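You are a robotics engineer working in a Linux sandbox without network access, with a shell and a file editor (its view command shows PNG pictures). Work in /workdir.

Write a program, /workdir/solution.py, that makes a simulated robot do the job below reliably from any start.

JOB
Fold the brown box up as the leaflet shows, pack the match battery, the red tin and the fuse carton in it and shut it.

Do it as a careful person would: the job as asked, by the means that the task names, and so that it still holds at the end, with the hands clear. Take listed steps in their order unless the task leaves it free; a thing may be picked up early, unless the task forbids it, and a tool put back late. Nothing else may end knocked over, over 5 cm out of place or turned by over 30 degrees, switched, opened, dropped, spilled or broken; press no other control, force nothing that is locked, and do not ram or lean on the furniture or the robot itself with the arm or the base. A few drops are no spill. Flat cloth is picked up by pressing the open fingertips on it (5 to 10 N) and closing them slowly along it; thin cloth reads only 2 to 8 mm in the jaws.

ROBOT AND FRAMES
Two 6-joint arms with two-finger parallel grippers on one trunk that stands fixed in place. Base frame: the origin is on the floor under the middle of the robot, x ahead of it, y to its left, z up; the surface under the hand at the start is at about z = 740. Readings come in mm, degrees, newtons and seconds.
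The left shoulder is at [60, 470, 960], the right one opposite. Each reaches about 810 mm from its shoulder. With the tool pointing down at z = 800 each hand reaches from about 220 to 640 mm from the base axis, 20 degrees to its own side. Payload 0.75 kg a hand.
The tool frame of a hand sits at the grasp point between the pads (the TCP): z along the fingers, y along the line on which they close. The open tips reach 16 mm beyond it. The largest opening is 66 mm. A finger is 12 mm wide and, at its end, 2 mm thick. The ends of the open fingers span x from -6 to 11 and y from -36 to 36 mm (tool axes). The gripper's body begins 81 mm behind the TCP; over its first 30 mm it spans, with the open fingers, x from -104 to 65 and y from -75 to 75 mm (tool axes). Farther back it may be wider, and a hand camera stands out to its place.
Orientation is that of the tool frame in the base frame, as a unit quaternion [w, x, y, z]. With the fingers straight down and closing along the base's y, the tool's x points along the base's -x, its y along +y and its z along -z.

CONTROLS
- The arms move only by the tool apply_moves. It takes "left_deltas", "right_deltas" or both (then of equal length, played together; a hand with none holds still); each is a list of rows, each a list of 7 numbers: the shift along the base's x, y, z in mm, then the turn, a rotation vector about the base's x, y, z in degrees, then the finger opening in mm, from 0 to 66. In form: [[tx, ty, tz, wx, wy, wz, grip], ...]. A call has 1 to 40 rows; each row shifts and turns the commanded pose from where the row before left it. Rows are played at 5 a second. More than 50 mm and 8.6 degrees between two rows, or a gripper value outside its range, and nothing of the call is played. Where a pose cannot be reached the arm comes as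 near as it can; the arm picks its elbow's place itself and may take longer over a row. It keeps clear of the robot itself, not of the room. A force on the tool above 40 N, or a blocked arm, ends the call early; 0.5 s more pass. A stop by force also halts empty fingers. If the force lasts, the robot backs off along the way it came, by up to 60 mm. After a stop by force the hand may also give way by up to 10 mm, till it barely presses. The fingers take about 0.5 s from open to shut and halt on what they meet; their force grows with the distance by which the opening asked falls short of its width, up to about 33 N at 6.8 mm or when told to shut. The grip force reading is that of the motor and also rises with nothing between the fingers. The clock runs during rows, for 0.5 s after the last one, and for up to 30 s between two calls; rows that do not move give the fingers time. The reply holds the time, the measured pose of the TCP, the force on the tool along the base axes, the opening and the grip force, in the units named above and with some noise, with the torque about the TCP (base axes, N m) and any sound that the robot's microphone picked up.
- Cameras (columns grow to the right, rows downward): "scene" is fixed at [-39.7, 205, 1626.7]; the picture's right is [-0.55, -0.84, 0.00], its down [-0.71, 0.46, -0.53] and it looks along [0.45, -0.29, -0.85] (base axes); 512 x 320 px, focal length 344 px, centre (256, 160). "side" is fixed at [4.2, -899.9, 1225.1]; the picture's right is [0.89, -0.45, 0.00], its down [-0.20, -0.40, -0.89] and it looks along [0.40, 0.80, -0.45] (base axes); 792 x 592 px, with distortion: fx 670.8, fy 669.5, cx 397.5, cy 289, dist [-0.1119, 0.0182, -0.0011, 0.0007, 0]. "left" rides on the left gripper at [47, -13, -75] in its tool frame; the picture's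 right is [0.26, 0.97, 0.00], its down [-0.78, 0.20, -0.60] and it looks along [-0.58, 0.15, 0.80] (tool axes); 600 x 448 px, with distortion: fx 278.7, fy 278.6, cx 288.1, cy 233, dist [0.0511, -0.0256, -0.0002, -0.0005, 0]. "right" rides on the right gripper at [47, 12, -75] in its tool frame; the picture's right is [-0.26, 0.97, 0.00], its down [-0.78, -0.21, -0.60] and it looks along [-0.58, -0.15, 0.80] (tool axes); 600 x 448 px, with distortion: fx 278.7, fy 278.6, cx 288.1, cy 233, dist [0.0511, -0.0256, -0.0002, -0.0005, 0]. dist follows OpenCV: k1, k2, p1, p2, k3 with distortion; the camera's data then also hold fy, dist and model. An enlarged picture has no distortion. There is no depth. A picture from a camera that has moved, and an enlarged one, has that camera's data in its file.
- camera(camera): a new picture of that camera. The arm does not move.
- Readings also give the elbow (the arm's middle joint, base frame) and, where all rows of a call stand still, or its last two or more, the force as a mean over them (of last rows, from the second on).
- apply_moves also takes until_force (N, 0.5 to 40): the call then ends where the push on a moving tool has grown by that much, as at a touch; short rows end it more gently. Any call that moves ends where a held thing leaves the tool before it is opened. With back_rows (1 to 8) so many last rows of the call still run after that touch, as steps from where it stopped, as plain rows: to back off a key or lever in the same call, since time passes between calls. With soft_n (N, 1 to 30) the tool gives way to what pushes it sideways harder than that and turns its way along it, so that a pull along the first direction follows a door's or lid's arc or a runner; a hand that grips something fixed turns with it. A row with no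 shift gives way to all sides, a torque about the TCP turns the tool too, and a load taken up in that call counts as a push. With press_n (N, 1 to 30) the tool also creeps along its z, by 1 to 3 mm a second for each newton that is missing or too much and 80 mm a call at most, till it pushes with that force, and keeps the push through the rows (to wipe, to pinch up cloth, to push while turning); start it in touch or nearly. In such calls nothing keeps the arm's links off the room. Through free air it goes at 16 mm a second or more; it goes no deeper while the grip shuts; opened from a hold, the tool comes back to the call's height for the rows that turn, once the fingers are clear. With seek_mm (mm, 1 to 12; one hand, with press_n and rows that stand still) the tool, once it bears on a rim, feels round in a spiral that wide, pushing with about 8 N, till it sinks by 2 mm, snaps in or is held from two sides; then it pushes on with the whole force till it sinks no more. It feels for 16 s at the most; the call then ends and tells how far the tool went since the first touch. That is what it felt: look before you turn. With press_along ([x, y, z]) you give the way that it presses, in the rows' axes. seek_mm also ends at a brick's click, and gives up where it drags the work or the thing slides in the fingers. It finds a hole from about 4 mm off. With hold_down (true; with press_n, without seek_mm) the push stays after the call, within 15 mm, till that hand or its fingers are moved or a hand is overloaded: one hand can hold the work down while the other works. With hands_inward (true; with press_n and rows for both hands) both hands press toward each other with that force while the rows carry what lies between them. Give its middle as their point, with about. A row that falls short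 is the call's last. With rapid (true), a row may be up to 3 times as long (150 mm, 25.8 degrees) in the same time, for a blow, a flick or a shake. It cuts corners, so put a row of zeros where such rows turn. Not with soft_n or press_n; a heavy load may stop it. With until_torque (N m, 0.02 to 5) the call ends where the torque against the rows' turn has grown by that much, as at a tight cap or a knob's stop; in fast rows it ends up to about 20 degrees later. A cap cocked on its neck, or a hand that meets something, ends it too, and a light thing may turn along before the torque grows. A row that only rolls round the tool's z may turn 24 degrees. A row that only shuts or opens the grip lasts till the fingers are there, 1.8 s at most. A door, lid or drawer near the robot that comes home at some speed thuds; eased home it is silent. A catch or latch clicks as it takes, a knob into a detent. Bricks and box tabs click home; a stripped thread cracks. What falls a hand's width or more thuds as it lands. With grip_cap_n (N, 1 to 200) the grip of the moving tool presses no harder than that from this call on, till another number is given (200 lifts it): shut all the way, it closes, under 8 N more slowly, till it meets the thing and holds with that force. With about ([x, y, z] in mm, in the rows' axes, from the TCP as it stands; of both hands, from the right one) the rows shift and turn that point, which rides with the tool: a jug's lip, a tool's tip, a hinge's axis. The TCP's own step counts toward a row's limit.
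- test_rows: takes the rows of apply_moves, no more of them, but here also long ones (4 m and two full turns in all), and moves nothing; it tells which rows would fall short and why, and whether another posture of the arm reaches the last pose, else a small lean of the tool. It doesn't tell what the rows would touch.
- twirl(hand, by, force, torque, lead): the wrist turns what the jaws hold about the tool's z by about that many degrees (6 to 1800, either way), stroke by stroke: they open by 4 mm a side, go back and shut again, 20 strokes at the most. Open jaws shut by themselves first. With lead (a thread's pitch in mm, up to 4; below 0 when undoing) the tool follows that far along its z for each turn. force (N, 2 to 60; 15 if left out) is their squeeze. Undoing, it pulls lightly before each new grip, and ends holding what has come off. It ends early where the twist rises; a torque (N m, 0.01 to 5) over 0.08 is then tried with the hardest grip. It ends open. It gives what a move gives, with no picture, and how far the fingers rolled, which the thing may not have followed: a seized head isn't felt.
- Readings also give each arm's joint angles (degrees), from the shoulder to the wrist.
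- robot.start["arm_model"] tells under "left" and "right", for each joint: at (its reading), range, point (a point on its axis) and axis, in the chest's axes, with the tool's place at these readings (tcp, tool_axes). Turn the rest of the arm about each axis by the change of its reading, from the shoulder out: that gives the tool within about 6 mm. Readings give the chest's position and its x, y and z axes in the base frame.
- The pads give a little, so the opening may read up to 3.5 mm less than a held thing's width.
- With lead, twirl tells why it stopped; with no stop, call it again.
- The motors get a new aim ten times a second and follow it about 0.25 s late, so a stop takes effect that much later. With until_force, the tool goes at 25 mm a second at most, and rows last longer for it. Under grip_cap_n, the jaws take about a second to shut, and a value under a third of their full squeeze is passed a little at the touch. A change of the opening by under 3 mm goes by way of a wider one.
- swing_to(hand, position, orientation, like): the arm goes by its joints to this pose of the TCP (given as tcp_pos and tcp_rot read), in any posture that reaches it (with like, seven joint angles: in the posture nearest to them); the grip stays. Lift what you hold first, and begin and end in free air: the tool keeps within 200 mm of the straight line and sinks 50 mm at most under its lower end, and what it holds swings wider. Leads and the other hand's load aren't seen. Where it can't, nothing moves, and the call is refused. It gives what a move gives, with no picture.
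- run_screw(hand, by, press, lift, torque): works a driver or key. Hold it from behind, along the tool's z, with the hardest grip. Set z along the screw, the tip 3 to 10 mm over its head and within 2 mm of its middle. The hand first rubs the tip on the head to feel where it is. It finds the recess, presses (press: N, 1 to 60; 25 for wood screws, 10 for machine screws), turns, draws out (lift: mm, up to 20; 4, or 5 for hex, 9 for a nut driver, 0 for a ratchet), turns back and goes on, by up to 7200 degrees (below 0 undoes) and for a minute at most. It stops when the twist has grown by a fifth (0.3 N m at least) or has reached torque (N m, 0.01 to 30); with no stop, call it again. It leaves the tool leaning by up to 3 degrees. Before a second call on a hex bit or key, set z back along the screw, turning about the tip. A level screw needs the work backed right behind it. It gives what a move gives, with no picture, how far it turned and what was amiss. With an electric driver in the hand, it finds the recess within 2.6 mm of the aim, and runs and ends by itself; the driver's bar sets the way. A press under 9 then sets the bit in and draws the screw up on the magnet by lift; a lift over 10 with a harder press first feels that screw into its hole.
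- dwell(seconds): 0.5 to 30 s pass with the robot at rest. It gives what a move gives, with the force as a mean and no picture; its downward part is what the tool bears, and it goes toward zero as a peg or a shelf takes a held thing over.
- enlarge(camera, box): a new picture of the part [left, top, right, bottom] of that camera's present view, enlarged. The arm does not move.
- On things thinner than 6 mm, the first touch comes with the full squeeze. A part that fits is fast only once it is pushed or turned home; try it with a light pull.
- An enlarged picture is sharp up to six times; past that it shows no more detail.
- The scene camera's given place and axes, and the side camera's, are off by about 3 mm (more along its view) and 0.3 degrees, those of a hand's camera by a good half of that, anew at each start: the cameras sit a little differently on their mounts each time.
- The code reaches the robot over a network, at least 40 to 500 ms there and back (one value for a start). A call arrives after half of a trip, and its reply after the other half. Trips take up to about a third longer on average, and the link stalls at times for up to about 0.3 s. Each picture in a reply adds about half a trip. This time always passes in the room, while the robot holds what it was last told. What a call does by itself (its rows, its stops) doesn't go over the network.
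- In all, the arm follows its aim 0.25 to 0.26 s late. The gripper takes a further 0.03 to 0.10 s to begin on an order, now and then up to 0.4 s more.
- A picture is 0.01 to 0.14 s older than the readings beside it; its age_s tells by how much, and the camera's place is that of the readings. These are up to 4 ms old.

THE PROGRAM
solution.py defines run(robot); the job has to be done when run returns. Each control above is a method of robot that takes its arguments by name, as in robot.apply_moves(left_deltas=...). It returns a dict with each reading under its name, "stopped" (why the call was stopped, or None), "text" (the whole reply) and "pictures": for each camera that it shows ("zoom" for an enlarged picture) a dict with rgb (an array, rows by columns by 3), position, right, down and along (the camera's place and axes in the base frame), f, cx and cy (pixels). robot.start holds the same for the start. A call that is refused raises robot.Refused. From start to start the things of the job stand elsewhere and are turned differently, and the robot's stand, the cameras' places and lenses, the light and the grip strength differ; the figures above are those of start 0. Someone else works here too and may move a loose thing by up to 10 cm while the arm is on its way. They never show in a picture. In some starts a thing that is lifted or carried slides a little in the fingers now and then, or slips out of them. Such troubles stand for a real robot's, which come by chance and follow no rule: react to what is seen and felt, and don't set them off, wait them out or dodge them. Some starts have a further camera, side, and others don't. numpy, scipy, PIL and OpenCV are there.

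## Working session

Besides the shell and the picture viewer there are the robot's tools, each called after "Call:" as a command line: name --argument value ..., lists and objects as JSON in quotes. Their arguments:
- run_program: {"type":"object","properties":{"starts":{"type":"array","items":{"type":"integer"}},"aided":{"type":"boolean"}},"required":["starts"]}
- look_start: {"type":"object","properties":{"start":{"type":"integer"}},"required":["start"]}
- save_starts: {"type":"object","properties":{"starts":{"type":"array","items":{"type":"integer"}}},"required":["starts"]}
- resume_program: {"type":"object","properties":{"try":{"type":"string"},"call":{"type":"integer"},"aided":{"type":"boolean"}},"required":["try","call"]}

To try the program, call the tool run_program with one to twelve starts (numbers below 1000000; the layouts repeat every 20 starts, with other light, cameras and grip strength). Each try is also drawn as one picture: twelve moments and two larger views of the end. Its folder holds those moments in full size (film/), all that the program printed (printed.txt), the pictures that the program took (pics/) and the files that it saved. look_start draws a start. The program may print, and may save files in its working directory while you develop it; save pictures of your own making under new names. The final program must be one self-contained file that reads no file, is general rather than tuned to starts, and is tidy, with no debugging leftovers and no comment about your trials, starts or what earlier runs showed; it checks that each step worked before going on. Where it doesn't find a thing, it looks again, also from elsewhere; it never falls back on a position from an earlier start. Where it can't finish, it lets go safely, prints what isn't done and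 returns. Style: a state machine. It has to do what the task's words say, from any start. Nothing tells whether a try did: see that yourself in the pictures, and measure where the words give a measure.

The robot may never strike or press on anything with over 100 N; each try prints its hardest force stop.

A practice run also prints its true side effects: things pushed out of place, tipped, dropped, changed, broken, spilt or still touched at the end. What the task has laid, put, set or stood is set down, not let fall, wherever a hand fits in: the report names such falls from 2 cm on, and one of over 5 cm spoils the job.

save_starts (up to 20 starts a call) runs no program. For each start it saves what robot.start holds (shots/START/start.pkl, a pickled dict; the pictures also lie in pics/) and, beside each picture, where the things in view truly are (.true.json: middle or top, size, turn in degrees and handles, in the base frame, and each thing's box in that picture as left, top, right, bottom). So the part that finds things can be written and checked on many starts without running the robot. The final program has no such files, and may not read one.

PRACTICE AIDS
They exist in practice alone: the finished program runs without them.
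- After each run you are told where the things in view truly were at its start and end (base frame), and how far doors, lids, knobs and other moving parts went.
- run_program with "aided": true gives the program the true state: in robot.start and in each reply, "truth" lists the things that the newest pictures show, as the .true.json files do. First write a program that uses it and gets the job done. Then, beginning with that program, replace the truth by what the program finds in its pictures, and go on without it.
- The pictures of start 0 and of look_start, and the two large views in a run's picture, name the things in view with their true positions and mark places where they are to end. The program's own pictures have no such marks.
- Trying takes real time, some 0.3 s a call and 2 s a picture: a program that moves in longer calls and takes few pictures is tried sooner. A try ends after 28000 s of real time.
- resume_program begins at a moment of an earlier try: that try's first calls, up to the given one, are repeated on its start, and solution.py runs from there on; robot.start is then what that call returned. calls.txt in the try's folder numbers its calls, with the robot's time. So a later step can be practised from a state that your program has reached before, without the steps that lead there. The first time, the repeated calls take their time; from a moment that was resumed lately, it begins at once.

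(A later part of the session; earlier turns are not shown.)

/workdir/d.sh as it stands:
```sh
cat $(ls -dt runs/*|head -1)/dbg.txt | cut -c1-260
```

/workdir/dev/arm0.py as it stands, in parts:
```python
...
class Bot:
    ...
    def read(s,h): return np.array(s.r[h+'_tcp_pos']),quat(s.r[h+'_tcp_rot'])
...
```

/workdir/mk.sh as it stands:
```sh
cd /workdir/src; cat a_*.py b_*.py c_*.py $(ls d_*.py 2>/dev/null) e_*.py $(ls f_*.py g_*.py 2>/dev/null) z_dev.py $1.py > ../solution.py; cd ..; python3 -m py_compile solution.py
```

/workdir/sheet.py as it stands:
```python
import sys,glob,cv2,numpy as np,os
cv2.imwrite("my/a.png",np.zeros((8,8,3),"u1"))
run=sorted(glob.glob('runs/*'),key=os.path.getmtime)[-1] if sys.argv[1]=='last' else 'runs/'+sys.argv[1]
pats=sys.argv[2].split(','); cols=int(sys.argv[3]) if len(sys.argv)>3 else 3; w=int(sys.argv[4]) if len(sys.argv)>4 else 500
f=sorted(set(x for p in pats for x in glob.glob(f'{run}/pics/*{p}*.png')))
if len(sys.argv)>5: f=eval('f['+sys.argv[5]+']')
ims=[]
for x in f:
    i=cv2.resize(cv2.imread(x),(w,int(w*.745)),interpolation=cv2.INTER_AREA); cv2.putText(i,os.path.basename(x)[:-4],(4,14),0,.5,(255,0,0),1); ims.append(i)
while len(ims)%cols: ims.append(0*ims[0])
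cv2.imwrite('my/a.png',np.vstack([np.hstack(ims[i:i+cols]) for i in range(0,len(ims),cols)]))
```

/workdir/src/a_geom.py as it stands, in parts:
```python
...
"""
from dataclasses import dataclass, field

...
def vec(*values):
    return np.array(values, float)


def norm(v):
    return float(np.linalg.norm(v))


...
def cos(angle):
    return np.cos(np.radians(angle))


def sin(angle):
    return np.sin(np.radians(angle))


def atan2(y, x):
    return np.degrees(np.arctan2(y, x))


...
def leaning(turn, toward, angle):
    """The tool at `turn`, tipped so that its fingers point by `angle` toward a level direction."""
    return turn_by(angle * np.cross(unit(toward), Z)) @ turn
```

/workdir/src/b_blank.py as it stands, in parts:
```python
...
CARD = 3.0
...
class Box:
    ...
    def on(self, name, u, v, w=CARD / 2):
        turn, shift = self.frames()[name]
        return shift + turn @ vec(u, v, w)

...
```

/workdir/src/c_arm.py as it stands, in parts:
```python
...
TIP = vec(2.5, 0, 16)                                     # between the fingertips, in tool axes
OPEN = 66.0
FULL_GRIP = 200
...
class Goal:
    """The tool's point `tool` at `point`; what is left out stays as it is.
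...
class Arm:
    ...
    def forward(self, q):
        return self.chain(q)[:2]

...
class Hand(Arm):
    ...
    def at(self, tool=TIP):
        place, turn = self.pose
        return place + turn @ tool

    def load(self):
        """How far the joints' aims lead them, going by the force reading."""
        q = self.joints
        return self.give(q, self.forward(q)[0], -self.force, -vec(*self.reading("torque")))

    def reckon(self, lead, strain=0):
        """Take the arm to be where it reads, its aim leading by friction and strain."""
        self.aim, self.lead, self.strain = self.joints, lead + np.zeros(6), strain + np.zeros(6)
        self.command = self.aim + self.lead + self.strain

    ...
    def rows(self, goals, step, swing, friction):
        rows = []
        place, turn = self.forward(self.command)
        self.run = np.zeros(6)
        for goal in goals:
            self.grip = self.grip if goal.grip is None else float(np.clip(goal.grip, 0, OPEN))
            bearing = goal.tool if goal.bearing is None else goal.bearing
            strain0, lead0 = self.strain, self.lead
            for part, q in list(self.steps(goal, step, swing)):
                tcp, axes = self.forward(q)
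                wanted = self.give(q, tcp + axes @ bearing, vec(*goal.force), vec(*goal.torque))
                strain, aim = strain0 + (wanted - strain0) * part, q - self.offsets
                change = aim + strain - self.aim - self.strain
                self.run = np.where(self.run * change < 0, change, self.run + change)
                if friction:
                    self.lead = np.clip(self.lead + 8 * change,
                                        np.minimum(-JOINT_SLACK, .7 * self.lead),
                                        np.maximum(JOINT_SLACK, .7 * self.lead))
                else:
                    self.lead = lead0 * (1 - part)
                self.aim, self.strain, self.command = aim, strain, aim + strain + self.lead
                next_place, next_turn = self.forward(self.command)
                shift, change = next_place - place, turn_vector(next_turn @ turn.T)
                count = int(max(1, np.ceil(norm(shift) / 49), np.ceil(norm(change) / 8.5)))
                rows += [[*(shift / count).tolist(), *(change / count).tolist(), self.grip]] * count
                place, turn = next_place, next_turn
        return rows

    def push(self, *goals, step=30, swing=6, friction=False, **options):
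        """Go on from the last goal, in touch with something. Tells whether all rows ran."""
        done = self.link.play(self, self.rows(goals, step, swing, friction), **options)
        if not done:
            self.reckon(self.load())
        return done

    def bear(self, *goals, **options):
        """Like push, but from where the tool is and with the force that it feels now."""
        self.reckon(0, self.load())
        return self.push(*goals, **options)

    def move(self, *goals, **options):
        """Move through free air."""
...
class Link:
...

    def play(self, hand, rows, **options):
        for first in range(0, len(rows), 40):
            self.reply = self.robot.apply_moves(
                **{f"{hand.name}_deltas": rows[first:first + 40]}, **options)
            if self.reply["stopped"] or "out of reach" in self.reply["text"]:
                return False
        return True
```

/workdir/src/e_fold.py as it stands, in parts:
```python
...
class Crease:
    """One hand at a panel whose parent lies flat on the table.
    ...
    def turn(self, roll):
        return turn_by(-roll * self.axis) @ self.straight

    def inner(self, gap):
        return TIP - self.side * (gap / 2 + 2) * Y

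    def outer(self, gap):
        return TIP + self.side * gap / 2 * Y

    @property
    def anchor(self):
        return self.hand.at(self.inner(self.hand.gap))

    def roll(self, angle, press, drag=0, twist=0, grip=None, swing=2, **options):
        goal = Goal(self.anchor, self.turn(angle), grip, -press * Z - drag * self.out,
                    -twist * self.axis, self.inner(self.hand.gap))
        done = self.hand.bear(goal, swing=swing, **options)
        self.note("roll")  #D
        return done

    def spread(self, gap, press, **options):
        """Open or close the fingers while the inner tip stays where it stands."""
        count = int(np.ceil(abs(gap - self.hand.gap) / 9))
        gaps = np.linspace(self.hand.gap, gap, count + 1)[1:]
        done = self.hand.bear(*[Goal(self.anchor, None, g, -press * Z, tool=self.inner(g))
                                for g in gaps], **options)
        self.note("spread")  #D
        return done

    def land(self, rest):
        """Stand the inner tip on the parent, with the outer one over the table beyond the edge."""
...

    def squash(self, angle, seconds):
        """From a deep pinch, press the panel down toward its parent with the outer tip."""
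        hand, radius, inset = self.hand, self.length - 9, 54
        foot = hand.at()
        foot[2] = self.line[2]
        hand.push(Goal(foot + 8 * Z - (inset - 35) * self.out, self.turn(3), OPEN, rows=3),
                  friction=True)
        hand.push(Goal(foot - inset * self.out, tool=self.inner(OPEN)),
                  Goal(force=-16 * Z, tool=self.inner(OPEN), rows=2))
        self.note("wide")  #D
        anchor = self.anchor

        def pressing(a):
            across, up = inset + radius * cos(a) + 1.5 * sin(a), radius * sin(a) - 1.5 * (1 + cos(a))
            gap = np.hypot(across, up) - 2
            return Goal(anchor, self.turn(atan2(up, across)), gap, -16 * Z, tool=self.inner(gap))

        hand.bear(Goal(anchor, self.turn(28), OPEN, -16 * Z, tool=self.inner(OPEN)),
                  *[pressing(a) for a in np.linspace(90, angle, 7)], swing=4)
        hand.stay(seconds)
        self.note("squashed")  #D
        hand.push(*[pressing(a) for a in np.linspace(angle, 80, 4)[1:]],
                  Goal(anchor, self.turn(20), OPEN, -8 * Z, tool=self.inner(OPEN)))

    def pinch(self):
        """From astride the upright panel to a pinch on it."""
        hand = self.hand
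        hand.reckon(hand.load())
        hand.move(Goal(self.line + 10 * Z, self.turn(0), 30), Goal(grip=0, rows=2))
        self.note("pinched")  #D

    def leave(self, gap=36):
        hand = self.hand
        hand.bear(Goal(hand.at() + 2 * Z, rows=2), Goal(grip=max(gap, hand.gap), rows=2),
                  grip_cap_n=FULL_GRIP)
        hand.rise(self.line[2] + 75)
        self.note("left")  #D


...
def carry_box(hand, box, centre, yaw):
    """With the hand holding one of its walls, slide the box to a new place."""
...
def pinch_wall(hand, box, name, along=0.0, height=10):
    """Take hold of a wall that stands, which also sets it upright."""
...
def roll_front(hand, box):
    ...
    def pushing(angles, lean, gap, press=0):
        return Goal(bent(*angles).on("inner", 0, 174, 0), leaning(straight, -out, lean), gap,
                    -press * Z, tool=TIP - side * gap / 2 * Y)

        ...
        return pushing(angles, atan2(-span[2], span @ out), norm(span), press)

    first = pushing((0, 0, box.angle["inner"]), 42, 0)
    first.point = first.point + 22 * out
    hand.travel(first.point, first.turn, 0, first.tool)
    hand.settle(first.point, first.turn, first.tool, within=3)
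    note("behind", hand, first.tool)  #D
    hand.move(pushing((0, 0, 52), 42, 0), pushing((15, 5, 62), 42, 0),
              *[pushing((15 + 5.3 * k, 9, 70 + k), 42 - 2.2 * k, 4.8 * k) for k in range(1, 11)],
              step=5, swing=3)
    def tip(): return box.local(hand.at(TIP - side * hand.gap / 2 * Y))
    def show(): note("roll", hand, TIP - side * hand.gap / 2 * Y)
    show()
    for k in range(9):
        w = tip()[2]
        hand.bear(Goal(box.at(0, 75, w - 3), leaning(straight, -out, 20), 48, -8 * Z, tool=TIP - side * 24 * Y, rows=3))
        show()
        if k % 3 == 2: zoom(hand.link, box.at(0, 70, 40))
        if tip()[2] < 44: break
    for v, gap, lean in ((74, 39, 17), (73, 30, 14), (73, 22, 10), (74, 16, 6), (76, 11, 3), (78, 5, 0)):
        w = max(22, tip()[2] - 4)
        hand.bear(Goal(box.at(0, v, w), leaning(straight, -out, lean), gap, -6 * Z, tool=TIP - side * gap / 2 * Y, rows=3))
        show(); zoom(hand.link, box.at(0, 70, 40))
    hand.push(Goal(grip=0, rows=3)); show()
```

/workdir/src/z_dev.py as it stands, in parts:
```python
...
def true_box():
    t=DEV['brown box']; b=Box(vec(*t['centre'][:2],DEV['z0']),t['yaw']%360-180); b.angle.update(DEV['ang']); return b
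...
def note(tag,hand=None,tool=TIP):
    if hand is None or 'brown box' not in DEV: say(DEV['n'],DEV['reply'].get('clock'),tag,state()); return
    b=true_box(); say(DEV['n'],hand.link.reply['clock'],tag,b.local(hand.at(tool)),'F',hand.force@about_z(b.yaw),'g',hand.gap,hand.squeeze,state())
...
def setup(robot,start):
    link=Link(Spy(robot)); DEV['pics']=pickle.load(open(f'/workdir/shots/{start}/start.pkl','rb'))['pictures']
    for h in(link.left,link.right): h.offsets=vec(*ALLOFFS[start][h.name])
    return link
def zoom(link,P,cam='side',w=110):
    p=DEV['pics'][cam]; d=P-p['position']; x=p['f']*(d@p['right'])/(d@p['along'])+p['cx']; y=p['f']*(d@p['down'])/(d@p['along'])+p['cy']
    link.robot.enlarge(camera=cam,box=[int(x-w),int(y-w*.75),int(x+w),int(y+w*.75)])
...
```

```bash
cd /workdir; sh d.sh; python3 sheet.py last zoom 4 400 -8:
```

```text
4 302.2 behind [ -1.3 188.4  21.7] F [-2.5  4.   2.7] g 0.0 25.8 inner:41 fbe:78 nbe:77 fs:76 ns:75 ffe:78 nfe:70 | 357 -58 7
5 307.4 roll [ 0.2 79.6 68.3] F [-3.7  6.3  5.5] g 47.6 0.2 inner:78 top:10 fbe:78 nbe:77 front:75 fs:74 ns:69 ffe:85 nfe:93 | 357 -58 7
6 308.6 roll [-1.  76.8 67.8] F [-1.3  5.5 11.7] g 47.8 1.3 inner:78 top:10 fbe:78 nbe:77 front:77 fs:74 ns:69 ffe:89 nfe:97 | 357 -58 6
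7 309.9 roll [-1.1 75.  67.2] F [-3.1  4.2 13.3] g 48.3 2.0 inner:78 top:10 fbe:78 nbe:77 front:79 fs:74 ns:70 ffe:91 nfe:100 | 357 -58 6
8 311.1 roll [-1.  72.7 66.9] F [ 0.6 -1.3 12.5] g 47.7 1.3 inner:78 top:10 fbe:78 nbe:77 front:81 fs:74 ns:70 ffe:94 nfe:103 | 357 -58 6
10 312.5 roll [-1.1 72.3 66.6] F [ 2.2 -3.7 10.4] g 48.4 2.3 inner:78 top:10 fbe:78 nbe:77 front:82 fs:74 ns:70 ffe:96 nfe:105 | 357 -59 6
11 313.8 roll [-1.1 72.5 66.6] F [-1.2  0.5  8.6] g 48.4 1.6 inner:78 top:10 fbe:78 nbe:77 front:82 fs:74 ns:71 ffe:96 nfe:104 | 357 -59 6
12 315.0 roll [-1.2 73.7 66.7] F [ 1.6 -3.2  7.9] g 47.9 1.2 inner:79 top:10 fbe:78 nbe:77 front:81 fs:74 ns:71 ffe:94 nfe:103 | 357 -59 6
14 316.4 roll [-1.2 74.  66.5] F [-1.3  1.1  9.3] g 47.9 1.9 inner:79 top:10 fbe:78 nbe:77 front:81 fs:74 ns:71 ffe:94 nfe:103 | 357 -59 6
15 317.6 roll [-1.1 74.1 66.4] F [-1.7  2.7 10.2] g 48.2 2.2 inner:79 top:10 fbe:78 nbe:77 front:81 fs:74 ns:71 ffe:94 nfe:103 | 357 -59 6
16 318.9 roll [-1.1 74.  66.4] F [ 0.7 -2.9 11.7] g 48.1 1.9 inner:79 top:10 fbe:78 nbe:77 front:81 fs:74 ns:71 ffe:94 nfe:103 | 357 -59 6
18 320.3 roll [-0.8 73.7 66.4] F [-3.6  5.9  9. ] g 39.3 0.3 inner:80 top:10 fbe:78 nbe:77 front:81 fs:74 ns:71 ffe:94 nfe:104 | 357 -59 6
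20 321.7 roll [-1.3 73.7 66.3] F [-2.4  5.5 10.4] g 30.9 0.9 inner:80 top:10 fbe:78 nbe:77 front:81 fs:75 ns:72 ffe:94 nfe:104 | 357 -59 6
22 323.1 roll [-1.2 71.3 65.3] F [-1.3  4.  11.8] g 23.6 5.2 inner:81 top:10 fbe:78 nbe:77 front:83 fs:75 ns:72 ffe:98 nfe:108 | 357 -59 6
24 324.6 roll [-1.5 73.6 65.1] F [-2.4  5.9 11.7] g 17.3 3.6 inner:80 top:9 fbe:78 nbe:77 front:85 fs:76 ns:73 ffe:98 nfe:108 | 357 -59 6
26 326.0 roll [-1.3 76.8 65.4] F [-3.6  4.8 11.5] g 11.1 0.1 inner:81 top:9 fbe:78 nbe:77 front:82 fs:76 ns:72 ffe:94 nfe:104 | 357 -59 6
28 327.4 roll [-1.3 79.7 65.8] F [-3.5  6.9 12.7] g 4.2 0.1 inner:82 top:9 fbe:78 nbe:77 front:79 fs:76 ns:72 ffe:89 nfe:100 | 357 -59 6
30 328.9 roll [-1.4 81.4 65.9] F [-2.5  5.5  7.8] g 0.0 25.7 inner:83 top:9 fbe:78 nbe:77 front:76 fs:76 ns:73 ffe:87 nfe:96 | 357 -59 6
34 None end inner:47 top:1 fbe:78 nbe:77 front:48 fs:76 ns:74 ffe:79 nfe:73 | 355 -62 7
```

View /workdir/my/a.png

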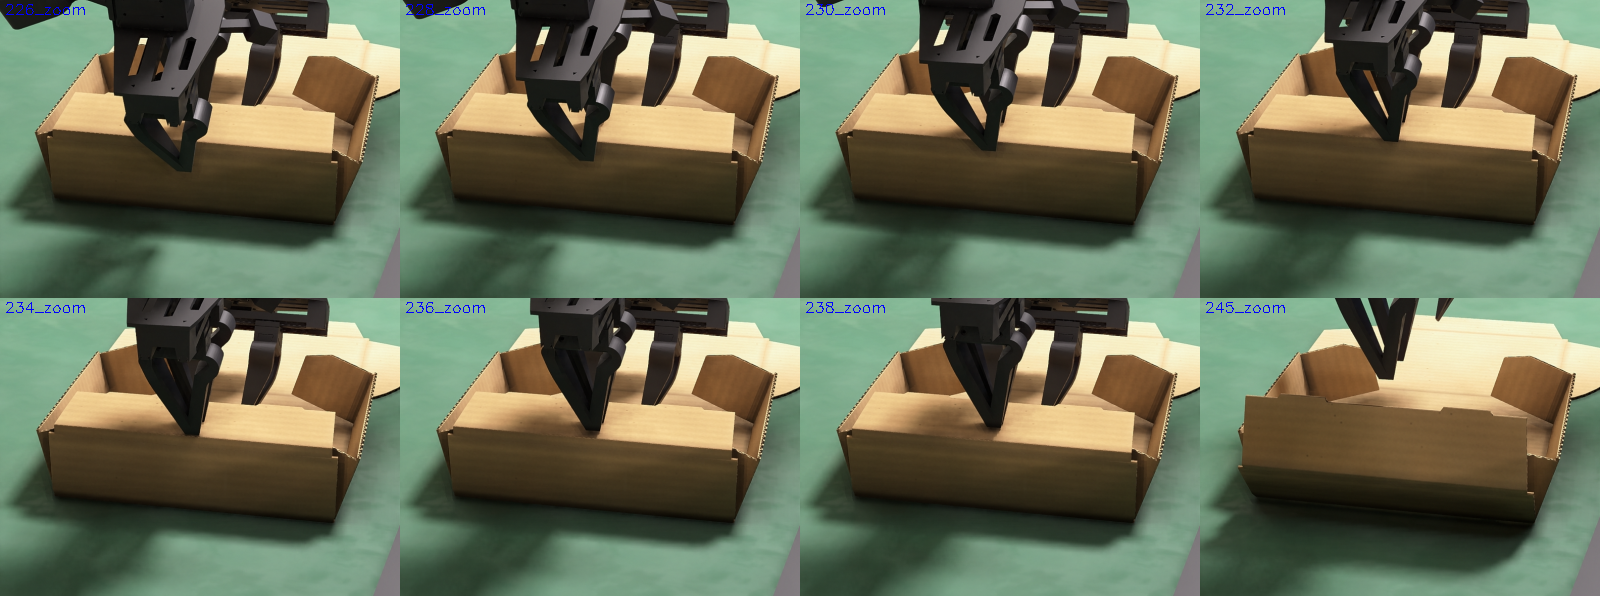

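```bash
cd /workdir; python3 - <<'E'
p='/workdir/src/e_fold.py'; s=open(p).read()
s=s.replace('.on("inner", 0, 174, 0)','.on("inner", 0, 184, 0)')
s=s.replace("pushing((15 + 5.3 * k, 9, 70 + k)","pushing((15 + 5 * k, 9, 70 + 1.4 * k)")
s=s.replace("box.at(0, 75, w - 3), leaning(straight, -out, 20), 48, -8 * Z","box.at(0, 69, w - 5), leaning(straight, -out, 20), 48, -17 * Z")
s=s.replace("if tip()[2] < 44: break","if tip()[2] < 38: break")
s=s.replace("((74, 39, 17), (73, 30, 14), (73, 22, 10), (74, 16, 6), (76, 11, 3), (78, 5, 0))","((68, 39, 14), (68, 30, 9), (70, 22, 5), (73, 16, 2), (76, 11, 0), (78, 5, 0))")
s=s.replace("w = max(22, tip()[2] - 4)","w = max(18, tip()[2] - 4)")
s=s.replace("gap, -6 * Z, tool=TIP - side * gap / 2 * Y, rows=3))","gap, -10 * Z, tool=TIP - side * gap / 2 * Y, rows=3))")
open(p,'w').write(s)
E
sh mk.sh t4
```

```text
(no output)
```

Call:
resume_program --try "038_start15" --call 167 --aided true

```text
start 15: the program ran to its end; ended at 337 s after 36 calls; force stops 1, the hardest at 40 N; side effects: none; picture: runs/042_start15/film.png
truly, at the start (base frame, mm): brown box middle [316.0, -6.0, 741.0], turned 174.0 degrees; match battery middle [346.0, 224.0, 749.0], turned -81.0 degrees; brown box inside top [316.0, -8.0, 743.0], turned 174.0 degrees; red tin middle [516.0, 372.0, 751.0], turned 127.0 degrees; fuse carton middle [517.0, 255.0, 750.0], turned 170.0 degrees; brown box right side middle [189.0, 7.0, 741.0], turned to 0.0 degrees (shut 90.0, open 0.0); brown box front wall middle [327.0, 106.0, 741.0], turned to -0.0 degrees (shut 90.0, open 0.0); brown box back wall middle [304.0, -118.0, 741.0], turned to -0.0 degrees (shut 90.0, open 0.0); brown box wall top middle [330.0, 134.0, 741.0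], turned to -0.0 degrees (shut 90.0, open 0.0); brown box right front ear middle [201.0, 119.0, 741.0], turned to -0.0 degrees (shut 90.0, open 0.0); brown box right back ear middle [178.0, -104.0, 741.0], turned to 0.0 degrees (shut 90.0, open 0.0); brown box left side middle [442.0, -19.0, 741.0], turned to 0.0 degrees (shut 90.0, open 0.0); brown box inner wall middle [333.0, 163.0, 741.0], turned to -0.0 degrees (shut 90.0, open 0.0); brown box left front ear middle [453.0, 93.0, 741.0], turned to -0.0 degrees (shut 90.0, open 0.0); brown box left back ear middle [431.0, -130.0, 741.0], turned to 0.0 degrees (shut 90.0, open 0.0); brown box lid middle [294.0, -224.0, 741.0], turned to 0.0 degrees (shut 90.0, open 0.0)
truly, at the end (base frame, mm): brown box middle [357.0, -60.0, 741.0], turned -174.0 degrees; match battery middle [346.0, 224.0, 749.0], turned -81.0 degrees; brown box inside top [357.0, -61.0, 743.0], turned -174.0 degrees; red tin middle [516.0, 372.0, 751.0], turned 127.0 degrees; fuse carton middle [517.0, 255.0, 750.0], turned 170.0 degrees; brown box inner wall middle [344.0, 56.0, 811.0], turned to 53.6 degrees (shut 90.0, open 0.0); brown box wall top middle [343.0, 61.0, 784.0], turned to 1.4 degrees (shut 90.0, open 0.0); brown box front wall middle [345.0, 43.0, 761.0], turned to 51.0 degrees (shut 90.0, open 0.0); brown box left front ear middle [426.0, 38.0, 773.0], turned to 79.0 degrees (shut 90.0, open 0.0); brown box left back ear middle [447.0, -139.0, 773.0], turned to 77.6 degrees (shut 90.0, open 0.0); brown box right back ear middle [286.0, -158.0, 773.0], turned to 76.7 degrees (shut 90.0, open 0.0); brown box right front ear middle [266.0, 21.0, 774.0], turned to 75.4 degrees (shut 90.0, open 0.0); brown box back wall middle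 [369.0, -171.0, 742.0], turned to 0.0 degrees (shut 90.0, open 0.0); brown box left side middle [464.0, -47.0, 766.0], turned to 76.4 degrees (shut 90.0, open 0.0); brown box right side middle [249.0, -72.0, 766.0], turned to 74.7 degrees (shut 90.0, open 0.0); brown box lid middle [382.0, -277.0, 742.0], turned to -0.0 degrees (shut 90.0, open 0.0)
truly, parts that move: brown box right side turns from 90 (shut) to 0 (open) degrees: 0 at the start, 0 to 81.1 on the way, 74.7 at the end; brown box front wall turns from 90 (shut) to 0 (open) degrees: -0 at the start, -0 to 93.4 on the way, 51 at the end; brown box back wall turns from 90 (shut) to 0 (open) degrees: -0 at the start, -0 to 0.1 on the way, 0 at the end; brown box wall top turns from 90 (shut) to 0 (open) degrees: -0 at the start, -0 to 10.4 on the way, 1.4 at the end; brown box right front ear turns from 90 (shut) to 0 (open) degrees: -0 at the start, -0 to 119.7 on the way, 75.4 at the end; brown box right back ear turns from 90 (shut) to 0 (open) degrees: 0 at the start, 0 to 76.8 on the way, 76.7 at the end; brown box left side turns from 90 (shut) to 0 (open) degrees: 0 at the start, 0 to 80.5 on the way, 76.4 at the end; brown box inner wall turns from 90 (shut) to 0 (open) degrees: -0 at the start, -0 to 92.4 on the way, 53.6 at the end
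```

```bash
cd /workdir; sh d.sh; python3 sheet.py last zoom 4 400 -8:
```

```text
5 303.3 behind [ -0.6 195.9  26.8] F [-3.2  2.5  2.1] g 0.0 25.5 inner:41 fbe:78 nbe:77 fs:76 ns:75 ffe:78 nfe:70 | 357 -58 7
6 309.6 roll [ 2.6 76.5 70.6] F [-3.3  8.6  6.3] g 48.3 0.1 inner:86 top:10 fbe:78 nbe:77 front:63 fs:74 ns:70 ffe:80 nfe:88 | 357 -58 7
7 310.8 roll [ 2.7 68.3 68.8] F [-2.9  4.3 18.3] g 49.8 3.7 inner:86 top:10 fbe:78 nbe:77 front:70 fs:74 ns:70 ffe:90 nfe:99 | 357 -58 7
8 312.0 roll [ 2.6 66.6 68. ] F [ 2.8 -2.5 20.6] g 49.6 3.9 inner:87 top:10 fbe:78 nbe:77 front:72 fs:74 ns:71 ffe:93 nfe:102 | 357 -58 7
9 313.3 roll [ 2.6 64.7 67.2] F [ 4.6 -7.2 19. ] g 49.7 4.4 inner:87 top:10 fbe:78 nbe:77 front:74 fs:75 ns:72 ffe:96 nfe:105 | 357 -58 7
11 314.7 roll [ 2.5 65.1 67. ] F [ 0.2 -0.4 16.9] g 49.5 3.6 inner:87 top:10 fbe:78 nbe:77 front:73 fs:75 ns:72 ffe:95 nfe:105 | 357 -58 7
12 315.9 roll [ 2.6 65.5 66.6] F [-1.4  1.3 19.4] g 50.2 5.2 inner:88 top:10 fbe:78 nbe:77 front:73 fs:75 ns:72 ffe:95 nfe:104 | 357 -58 7
13 317.1 roll [ 2.5 65.9 66.4] F [-0.1 -1.5 19.2] g 49.8 4.6 inner:88 top:10 fbe:78 nbe:77 front:73 fs:76 ns:73 ffe:95 nfe:104 | 357 -58 7
15 318.6 roll [ 2.5 66.  66.1] F [ 2.  -1.  18.8] g 49.8 5.3 inner:89 top:10 fbe:78 nbe:77 front:72 fs:76 ns:73 ffe:95 nfe:105 | 357 -58 7
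16 319.8 roll [ 2.5 65.8 65.9] F [-0.6  0.6 20.6] g 49.8 4.2 inner:89 top:10 fbe:78 nbe:77 front:72 fs:76 ns:73 ffe:95 nfe:105 | 357 -58 7
17 321.1 roll [ 2.5 66.3 65.6] F [-0.4  1.6 19.3] g 49.9 4.6 inner:90 top:10 fbe:78 nbe:77 front:72 fs:77 ns:74 ffe:94 nfe:105 | 357 -58 7
19 322.5 roll [ 2.2 66.3 65.3] F [-0.3  2.2 15. ] g 40.1 4.1 inner:91 top:10 fbe:78 nbe:77 front:72 fs:77 ns:75 ffe:94 nfe:105 | 357 -58 7
21 324.4 roll [ 2.1 64.8 62.6] F [-1.   3.7 13.8] g 33.3 9.8 inner:92 top:7 fbe:78 nbe:77 front:80 fs:78 ns:77 ffe:103 nfe:114 | 357 -58 7
23 326.4 roll [ 1.8 69.2 62. ] F [-1.   3.4 13.9] g 25.6 12.8 inner:92 top:6 fbe:78 nbe:77 front:83 fs:79 ns:79 ffe:106 nfe:118 | 357 -58 7
25 328.3 roll [ 1.3 72.5 61.8] F [-1.9  6.  13.4] g 19.5 10.3 inner:92 top:7 fbe:78 nbe:77 front:86 fs:80 ns:80 ffe:108 nfe:120 | 357 -58 7
27 330.3 roll [ 1.4 76.  61.8] F [-2.8  4.8 17.1] g 12.0 4.9 inner:89 top:7 fbe:78 nbe:77 front:89 fs:80 ns:81 ffe:108 nfe:119 | 357 -58 7
29 331.7 roll [ 1.7 77.1 62. ] F [-1.   5.3 15.7] g 8.1 11.4 inner:88 top:8 fbe:78 nbe:77 front:90 fs:80 ns:81 ffe:107 nfe:119 | 357 -58 7
   >> stopped in row 2 (left hand): the force on the tool passed its limit at 40 N (the readings are from after the stop); the commanded pose is now the measured one
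31 332.8 roll [ 1.7 82.2 63.8] F [ 0.6 -2.   6.5] g 0.2 0.1 inner:75 top:7 fbe:78 nbe:77 front:92 fs:78 ns:78 ffe:97 nfe:96 | 357 -59 7
35 None end inner:54 top:1 fbe:78 nbe:77 front:51 fs:76 ns:75 ffe:79 nfe:75 | 357 -60 6
```

View /workdir/my/a.png

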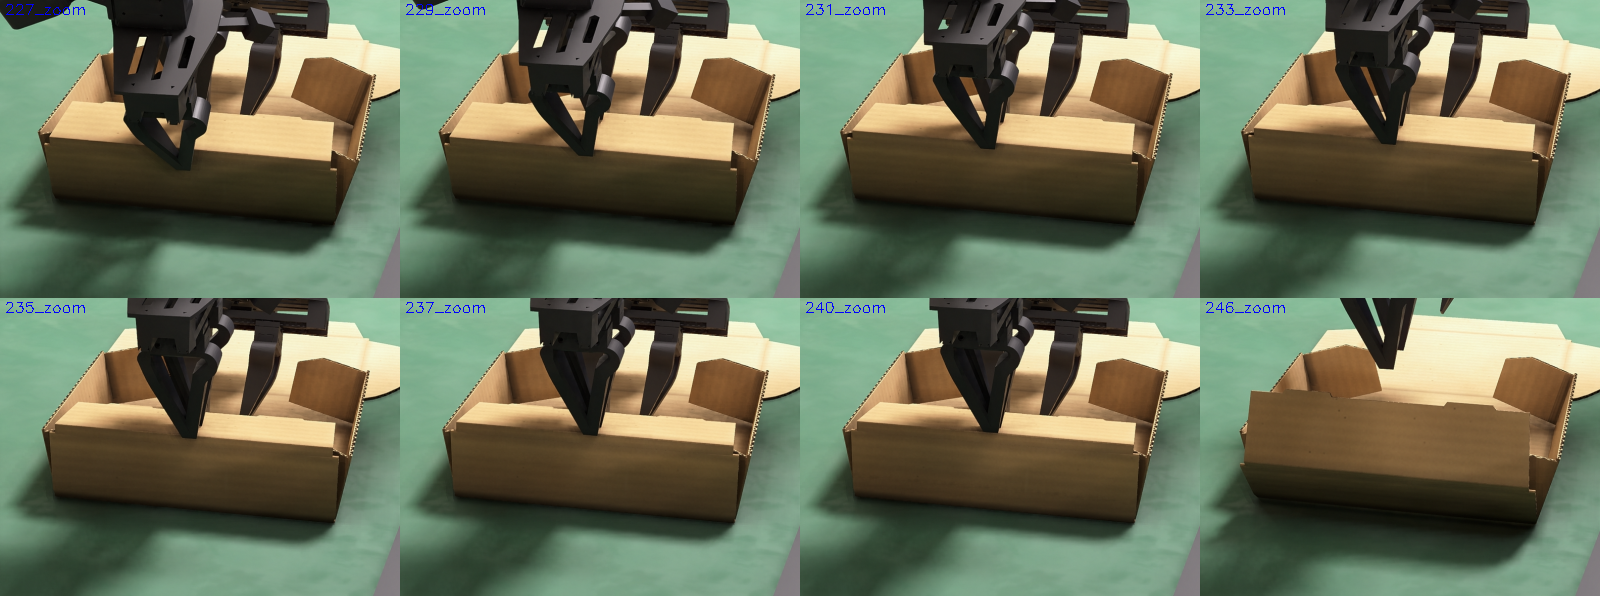

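```bash
cd /workdir; python3 - <<'E'
p='/workdir/src/e_fold.py'; s=open(p).read()
a=s.index('    def squash(self'); b=s.index('    def pinch(self')
s=s[:a]+'''    def squash(self, angle):
        """From astride the upright panel, stand the inner tip well inside and press the panel over."""
        hand, inset, wide = self.hand, 42, self.inner(OPEN)
        foot = vec(*hand.at()[:2], self.line[2])
        spot = foot - inset * self.out
        hand.bear(Goal(foot + 7 * Z, self.turn(0), rows=2), Goal(grip=OPEN, rows=3),
                  grip_cap_n=FULL_GRIP)
        hand.move(Goal(spot + 6 * Z, self.turn(2), tool=wide, rows=2))
        hand.push(Goal(spot, tool=wide), Goal(force=-18 * Z, tool=wide, rows=2))
        self.note("wide")  #D
        anchor = self.anchor

        def pressing(a, load=1):
            radius = inset * sin(min(a - 85, 45))
            across = inset + radius * cos(a) + CARD / 2 * sin(a)
            up = radius * sin(a) - CARD / 2 * (1 + cos(a))
            gap = np.hypot(across, up) - 2
            return Goal(anchor, self.turn(max(2, atan2(up, across))), gap, -18 * Z,
                        -.2 * load * self.axis, self.inner(gap))

        hand.bear(*[Goal(anchor, None, gap, -18 * Z, tool=self.inner(gap)) for gap in (58, 50)],
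                  *[pressing(a) for a in (92, 115, 130)], swing=4)
        self.note("130")  #D
        for a in np.arange(138, angle + 1, 8):
            hand.push(pressing(a), Goal(force=-18 * Z, torque=-.2 * self.axis, tool=self.inner(hand.grip)))
            self.note("squashed %d" % a)  #D
        zoom(hand.link, self.line)  #D
        hand.push(*[pressing(a, 0) for a in (130, 115, 92)],
                  Goal(anchor, self.turn(2), 52, -8 * Z, tool=self.inner(52)))
        self.note("back")  #D

'''+s[b:]
open(p,'w').write(s)
E
cat > src/t3.py <<'E'
def run(robot):
    link=setup(robot,15); L,R=link.left,link.right
    look=lambda: link.robot.camera(camera='scene')
    look(); c=Crease(R,true_box(),'near side'); R.grip=0; c.squash(162); c.leave()
    look(); c=pinch_wall(R,true_box(),'far side',-20); c.squash(154); c.leave()
    look(); c=pinch_wall(R,true_box(),'near side'); carry_box(R,true_box(),(400,-155),0); c.leave()
    zoom(link,true_box().at(0,0,30),w=140)
E
sh mk.sh t3
```

```text
(no output)
```

Call:
resume_program --try "034_start15" --call 59 --aided true

```text
start 15: the program ran to its end; ended at 165 s after 37 calls; force stops 0; side effects: none; picture: runs/043_start15/film.png
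truly, at the start (base frame, mm): brown box middle [316.0, -6.0, 741.0], turned 174.0 degrees; match battery middle [346.0, 224.0, 749.0], turned -81.0 degrees; brown box inside top [316.0, -8.0, 743.0], turned 174.0 degrees; red tin middle [516.0, 372.0, 751.0], turned 127.0 degrees; fuse carton middle [517.0, 255.0, 750.0], turned 170.0 degrees; brown box right side middle [189.0, 7.0, 741.0], turned to 0.0 degrees (shut 90.0, open 0.0); brown box front wall middle [327.0, 106.0, 741.0], turned to -0.0 degrees (shut 90.0, open 0.0); brown box back wall middle [304.0, -118.0, 741.0], turned to -0.0 degrees (shut 90.0, open 0.0); brown box wall top middle [330.0, 134.0, 741.0], turned to -0.0 degrees (shut 90.0, open 0.0); brown box right front ear middle [201.0, 119.0, 741.0], turned to -0.0 degrees (shut 90.0, open 0.0); brown box right back ear middle [178.0, -104.0, 741.0], turned to 0.0 degrees (shut 90.0, open 0.0); brown box left side middle [442.0, -19.0, 741.0], turned to 0.0 degrees (shut 90.0, open 0.0); brown box inner wall middle [333.0, 163.0, 741.0], turned to -0.0 degrees (shut 90.0, open 0.0); brown box left front ear middle [453.0, 93.0, 741.0], turned to -0.0 degrees (shut 90.0, open 0.0); brown box left back ear middle [431.0, -130.0, 741.0], turned to 0.0 degrees (shut 90.0, open 0.0); brown box lid middle [294.0, -224.0, 741.0], turned to 0.0 degrees (shut 90.0, open 0.0)
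truly, at the end (base frame, mm): brown box middle [401.0, -154.0, 741.0], turned -179.0 degrees; match battery middle [346.0, 224.0, 749.0], turned -81.0 degrees; brown box inside top [401.0, -156.0, 743.0], turned -179.0 degrees; red tin middle [516.0, 372.0, 751.0], turned 127.0 degrees; fuse carton middle [517.0, 255.0, 750.0], turned 170.0 degrees; brown box right side middle [296.0, -155.0, 767.0], turned to 81.8 degrees (shut 90.0, open 0.0); brown box right front ear middle [294.0, -43.0, 767.0], turned to 0.0 degrees (shut 90.0, open 0.0); brown box right back ear middle [298.0, -267.0, 767.0], turned to 0.1 degrees (shut 90.0, open 0.0); brown box front wall middle [400.0, -42.0, 742.0], turned to 0.2 degrees (shut 90.0, open 0.0); brown box back wall middle [403.0, -266.0, 741.0], turned to 0.0 degrees (shut 90.0, open 0.0); brown box wall top middle [399.0, -13.0, 742.0], turned to -0.1 degrees (shut 90.0, open 0.0); brown box inner wall middle [399.0, 16.0, 742.0], turned to -0.1 degrees (shut 90.0, open 0.0); brown box left side middle [507.0, -152.0, 767.0], turned to 79.2 degrees (shut 90.0, open 0.0); brown box left front ear middle [506.0, -40.0, 766.0], turned to -0.8 degrees (shut 90.0, open 0.0); brown box left back ear middle [509.0, -264.0, 766.0], turned to -0.8 degrees (shut 90.0, open 0.0); brown box right lid wing middle [287.0, -378.0, 742.0], turned to 0.1 degrees (shut 90.0, open 0.0)
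truly, parts that move: brown box right side turns from 90 (shut) to 0 (open) degrees: 0 at the start, 0 to 142.8 on the way, 81.8 at the end; brown box front wall turns from 90 (shut) to 0 (open) degrees: -0 at the start, -0 to 0.4 on the way, 0.2 at the end; brown box back wall turns from 90 (shut) to 0 (open) degrees: -0 at the start, -0 to 0.1 on the way, 0 at the end; brown box wall top turns from 90 (shut) to 0 (open) degrees: -0 at the start, -0.1 to -0 on the way, -0.1 at the end; brown box right front ear turns from 90 (shut) to 0 (open) degrees: -0 at the start, -12 to 0.2 on the way, 0 at the end; brown box right back ear turns from 90 (shut) to 0 (open) degrees: 0 at the start, -12.1 to 0.2 on the way, 0.1 at the end; brown box left side turns from 90 (shut) to 0 (open) degrees: 0 at the start, 0 to 137.8 on the way, 79.2 at the end; brown box inner wall turns from 90 (shut) to 0 (open) degrees: -0 at the start, -0.1 to -0 on the way, -0.1 at the end
```

```bash
cd /workdir; sh d.sh; python3 sheet.py last zoom 3 450 -3:
```

```text
4 116.5 wide in [-39.2   4.1   0.4] out [28.8  1.7] phi 1 F [-1. -1. 13.] g 66.0 0.0 near side 74.5  385 -135 -2
5 119.7 130 in [-37.7   2.1  -0.2] out [-14.6  20.8] phi 42 F [ 8.  6. 22.] g 29.3 0.1 near side 129.0  378 -135 -1
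6 121.2 squashed 138 in [-36.7   2.1   0. ] out [-17.5  18. ] phi 43 F [ 6.  4. 20.] g 24.3 0.1 near side 135.7  378 -135 -1
   >> stopped in row 2 (right hand): the held thing left the tool; the commanded pose is now the measured one
7 122.5 squashed 146 in [-36.1   2.8   0.2] out [-15.6  19.2] phi 43 F [3. 3. 4.] g 25.9 0.3 near side 133.0  379 -134 -1
8 123.6 squashed 154 in [-35.1   2.5   1.1] out [-17.5  15.8] phi 40 F [ 2. -2. 19.] g 21.0 9.0 near side 139.3  381 -134 -1
9 124.8 squashed 162 in [-34.9   2.4   4. ] out [-18.5  14.8] phi 34 F [ 2. -1. 22.] g 17.6 9.7 near side 142.5  382 -134 -1
11 128.1 back in [-39.4   4.4   0.5] out [14.4  2.5] phi 2 F [-3. -8.  5.] g 51.8 0.0 near side 81.7  384 -134 -2
13 130.8 left in [-38.9   3.4  74.6] out [15.2 76.3] phi 2 F [ 1.  0. -4.] g 52.1 0.1 near side 81.7  384 -134 -2
17 136.1 pinched in [ -3.6 -20.3   9.7] out [0.2 9.7] phi -0 F [7. 6. 0.] g 1.8 33.0 far side 89.5  384 -134 -2
20 140.4 wide in [-45.4 -21.7  -0.6] out [22.   3.8] phi 4 F [ 8.  7. 10.] g 65.6 0.1 far side 76.0  387 -132 -2
21 143.7 130 in [-39.7 -20.2  -0.4] out [-15.5  21.5] phi 42 F [3. 2. 8.] g 30.6 0.0 far side 125.4  386 -133 -3
22 145.2 squashed 138 in [-38.8 -21.4  -0.3] out [-18.5  18.5] phi 43 F [3. 3. 7.] g 25.7 0.8 far side 131.5  385 -133 -3
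23 146.8 squashed 146 in [-36.4 -22.8  -0.2] out [-17.7  16.5] phi 42 F [3. 1. 7.] g 23.1 1.5 far side 133.4  381 -134 -2
24 148.3 squashed 154 in [-34.4 -23.    1.9] out [-19.   14.5] phi 39 F [ 1. -2. 12.] g 17.9 5.2 far side 137.8  380 -134 -2
26 151.5 back in [-35.7 -22.6  -0.3] out [18.5  2. ] phi 2 F [-7. -6.  3.] g 52.3 0.6 far side 79.4  378 -132 -2
28 154.1 left in [-39.5 -24.2  65. ] out [14.5 65.2] phi 0 F [ 0.  0. -4.] g 52.0 0.1 far side 79.4  376 -133 -2
33 160.4 pinched in [-1.6  1.2 13.2] out [ 2.2 13.2] phi 0 F [0. 3. 1.] g 1.8 32.7 near side 89.4  377 -134 -3
36 164.5 left in [-22.2  -3.2  78.9] out [15.4 78.7] phi -0 F [-0.  1. -5.] g 35.6 0.1 near side 81.8  401 -154 1
```

View /workdir/my/a.png

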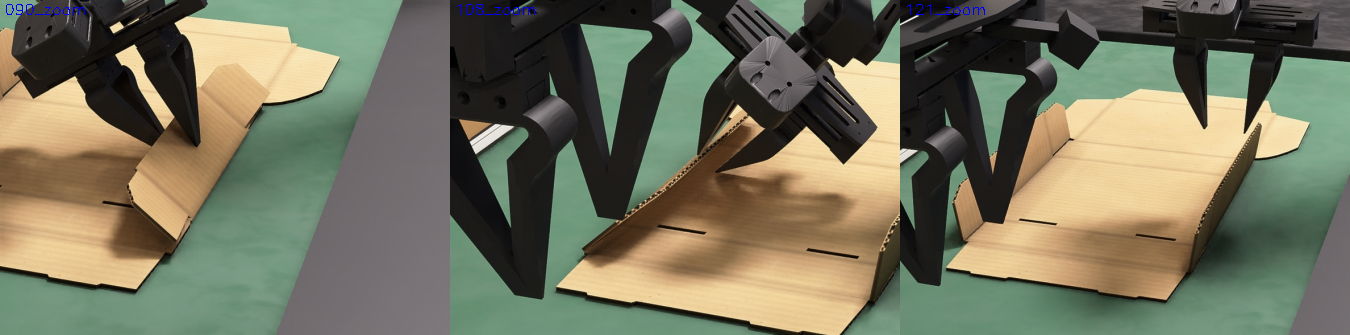

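```bash
cd /workdir; python3 - <<'E'
p='/workdir/src/e_fold.py'; s=open(p).read()
a=s.index('    def squash(self'); b=s.index('    def pinch(self')
s=s[:a]+'''    def squash(self, angle):
        """From astride the upright panel, stand the inner tip well inside and press the panel over."""
        hand, inset, wide = self.hand, self.length + 2, self.inner(OPEN)
        foot = vec(*hand.at()[:2], self.line[2])
        spot = foot - inset * self.out
        hand.bear(Goal(foot + 7 * Z, self.turn(0), rows=2), Goal(grip=OPEN, rows=3),
                  grip_cap_n=FULL_GRIP)
        hand.move(Goal(spot + 6 * Z, self.turn(2), tool=wide, rows=2))
        hand.push(Goal(spot, tool=wide), Goal(force=-18 * Z, tool=wide, rows=2))
        self.note("wide")  #D
        anchor = self.anchor
        hinge = anchor + (inset - 2) * self.out - CARD / 2 * Z

        def on_panel(a):
            radius = inset * sin(min(a - 85, 44))
            return (hinge + radius * (cos(a) * self.out + sin(a) * Z)
                    + CARD / 2 * (sin(a) * self.out - cos(a) * Z))

        def anchored(a):
            span = on_panel(a) - anchor
            gap = norm(span) - 2
            return Goal(anchor, self.turn(max(2, atan2(span[2], span @ self.out))), gap, -18 * Z,
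                        tool=self.inner(gap))

        hand.bear(Goal(anchor, None, 58, -18 * Z, tool=self.inner(58)),
                  *[anchored(a) for a in (95, 110, 120, 130)], swing=4, persist=True)
        self.note("130")  #D
        hinge = hinge + hand.at(self.outer(hand.gap)) - on_panel(130)
        for a, gap in ((137, 28), (144, 21), (150, 15), (155, 15), (160, 15), (165, 12)):
            if a > angle: break
            hand.push(Goal(on_panel(a), self.turn(40), gap, -18 * Z, tool=self.outer(gap), rows=2), persist=True)
            self.note("squashed %d" % a)  #D
        zoom(hand.link, self.line)  #D
        hand.push(Goal(on_panel(135), self.turn(42), 30, -8 * Z, tool=self.outer(30), rows=3),
                  *[anchored(a) for a in (115, 95)],
                  Goal(anchor, self.turn(2), OPEN, -8 * Z, tool=wide, rows=2), persist=True)
        self.note("back")  #D

'''+s[b:]
open(p,'w').write(s)
p='/workdir/src/c_arm.py'; s=open(p).read()
s=s.replace('''        rows = []
        place, turn = self.forward(self.command)''','''        """The rows for some goals, and for each row the goal that it serves."""
        rows, owners = [], []
        place, turn = self.forward(self.command)''')
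s=s.replace("        for goal in goals:\n            self.grip","        for number, goal in enumerate(goals):\n            self.grip")
s=s.replace('''                place, turn = next_place, next_turn
        return rows
''','''                owners += [number] * count
                place, turn = next_place, next_turn
        return rows, owners
''')
a=s.index('    def push(self'); b=s.index('    def bear(self')
s=s[:a]+'''    def push(self, *goals, step=30, swing=6, friction=False, persist=False, **options):
        """Go on from the last goal, in touch with something. Tells whether all rows ran.

        With `persist`, a panel that slides out of the fingers does not end the move.
        """
        for _ in range(4):
            rows, owners = self.rows(goals, step, swing, friction)
            played = self.link.play(self, rows, **options)
            if played == len(rows):
                return True
            self.reckon(self.load())
            if not (persist and self.link.lost_hold):
                break
            goals = goals[owners[played]:]
        return False

'''+s[b:]
a=s.index('    def play(self')
s=s[:a]+'''    @property
    def lost_hold(self):
        return "left the tool" in self.reply["text"]

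    def play(self, hand, rows, **options):
        """Tells how many rows were done."""
        for first in range(0, len(rows), 40):
            self.reply = self.robot.apply_moves(
                **{f"{hand.name}_deltas": rows[first:first + 40]}, **options)
            if self.reply["stopped"] or "out of reach" in self.reply["text"]:
                row = re.search(r"row (\\d+)", self.reply["text"])
                return min(len(rows), first + int(row[1])) - 1 if row else first
        return len(rows)
'''
open(p,'w').write(s)
p='/workdir/src/a_geom.py'; s=open(p).read()
s=s.replace("from dataclasses","import re\nfrom dataclasses")
open(p,'w').write(s)
E
cat > src/t3.py <<'E'
def run(robot):
    link=setup(robot,15); L,R=link.left,link.right
    look=lambda: link.robot.camera(camera='scene')
    look(); c=Crease(R,true_box(),'near side'); R.grip=0; c.squash(165); c.leave()
    look(); c=pinch_wall(R,true_box(),'far side',-20); c.squash(160); c.leave()
    look(); c=pinch_wall(R,true_box(),'near side'); carry_box(R,true_box(),(400,-155),0); c.leave()
    zoom(link,true_box().at(0,0,30),w=140)
E
sh mk.sh t3
```

```text
(no output)
```

Call:
resume_program --try "034_start15" --call 59 --aided true

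```text
start 15: the program ran to its end; ended at 169 s after 42 calls; force stops 0; side effects: none; picture: runs/044_start15/film.png
truly, at the start (base frame, mm): brown box middle [316.0, -6.0, 741.0], turned 174.0 degrees; match battery middle [346.0, 224.0, 749.0], turned -81.0 degrees; brown box inside top [316.0, -8.0, 743.0], turned 174.0 degrees; red tin middle [516.0, 372.0, 751.0], turned 127.0 degrees; fuse carton middle [517.0, 255.0, 750.0], turned 170.0 degrees; brown box right side middle [189.0, 7.0, 741.0], turned to 0.0 degrees (shut 90.0, open 0.0); brown box front wall middle [327.0, 106.0, 741.0], turned to -0.0 degrees (shut 90.0, open 0.0); brown box back wall middle [304.0, -118.0, 741.0], turned to -0.0 degrees (shut 90.0, open 0.0); brown box wall top middle [330.0, 134.0, 741.0], turned to -0.0 degrees (shut 90.0, open 0.0); brown box right front ear middle [201.0, 119.0, 741.0], turned to -0.0 degrees (shut 90.0, open 0.0); brown box right back ear middle [178.0, -104.0, 741.0], turned to 0.0 degrees (shut 90.0, open 0.0); brown box left side middle [442.0, -19.0, 741.0], turned to 0.0 degrees (shut 90.0, open 0.0); brown box inner wall middle [333.0, 163.0, 741.0], turned to -0.0 degrees (shut 90.0, open 0.0); brown box left front ear middle [453.0, 93.0, 741.0], turned to -0.0 degrees (shut 90.0, open 0.0); brown box left back ear middle [431.0, -130.0, 741.0], turned to 0.0 degrees (shut 90.0, open 0.0); brown box lid middle [294.0, -224.0, 741.0], turned to 0.0 degrees (shut 90.0, open 0.0)
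truly, at the end (base frame, mm): brown box middle [397.0, -154.0, 742.0], turned -180.0 degrees; match battery middle [346.0, 224.0, 749.0], turned -81.0 degrees; brown box inside top [397.0, -156.0, 743.0], turned -180.0 degrees; red tin middle [516.0, 372.0, 751.0], turned 127.0 degrees; fuse carton middle [517.0, 255.0, 750.0], turned 170.0 degrees; brown box right side middle [294.0, -155.0, 767.0], turned to 85.7 degrees (shut 90.0, open 0.0); brown box right front ear middle [289.0, -43.0, 767.0], turned to -8.6 degrees (shut 90.0, open 0.0); brown box right back ear middle [290.0, -267.0, 767.0], turned to -8.6 degrees (shut 90.0, open 0.0); brown box front wall middle [396.0, -42.0, 742.0], turned to 0.3 degrees (shut 90.0, open 0.0); brown box back wall middle [398.0, -267.0, 742.0], turned to -0.0 degrees (shut 90.0, open 0.0); brown box wall top middle [396.0, -13.0, 742.0], turned to -0.1 degrees (shut 90.0, open 0.0); brown box left side middle [501.0, -154.0, 767.0], turned to 83.9 degrees (shut 90.0, open 0.0); brown box inner wall middle [396.0, 15.0, 742.0], turned to -0.1 degrees (shut 90.0, open 0.0); brown box right lid wing middle [282.0, -378.0, 742.0], turned to 0.1 degrees (shut 90.0, open 0.0); brown box left front ear middle [502.0, -41.0, 767.0], turned to -3.5 degrees (shut 90.0, open 0.0); brown box left back ear middle [504.0, -265.0, 767.0], turned to -3.8 degrees (shut 90.0, open 0.0)
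truly, parts that move: brown box right side turns from 90 (shut) to 0 (open) degrees: 0 at the start, 0 to 147.5 on the way, 85.7 at the end; brown box front wall turns from 90 (shut) to 0 (open) degrees: -0 at the start, -0 to 0.4 on the way, 0.3 at the end; brown box back wall turns from 90 (shut) to 0 (open) degrees: -0 at the start, -0.2 to 0.2 on the way, -0 at the end; brown box wall top turns from 90 (shut) to 0 (open) degrees: -0 at the start, -0.1 to -0 on the way, -0.1 at the end; brown box right front ear turns from 90 (shut) to 0 (open) degrees: -0 at the start, -24.9 to 0.2 on the way, -8.6 at the end; brown box right back ear turns from 90 (shut) to 0 (open) degrees: 0 at the start, -25.1 to 0.2 on the way, -8.6 at the end; brown box left side turns from 90 (shut) to 0 (open) degrees: 0 at the start, 0 to 144 on the way, 83.9 at the end; brown box inner wall turns from 90 (shut) to 0 (open) degrees: -0 at the start, -0.1 to -0 on the way, -0.1 at the end
```

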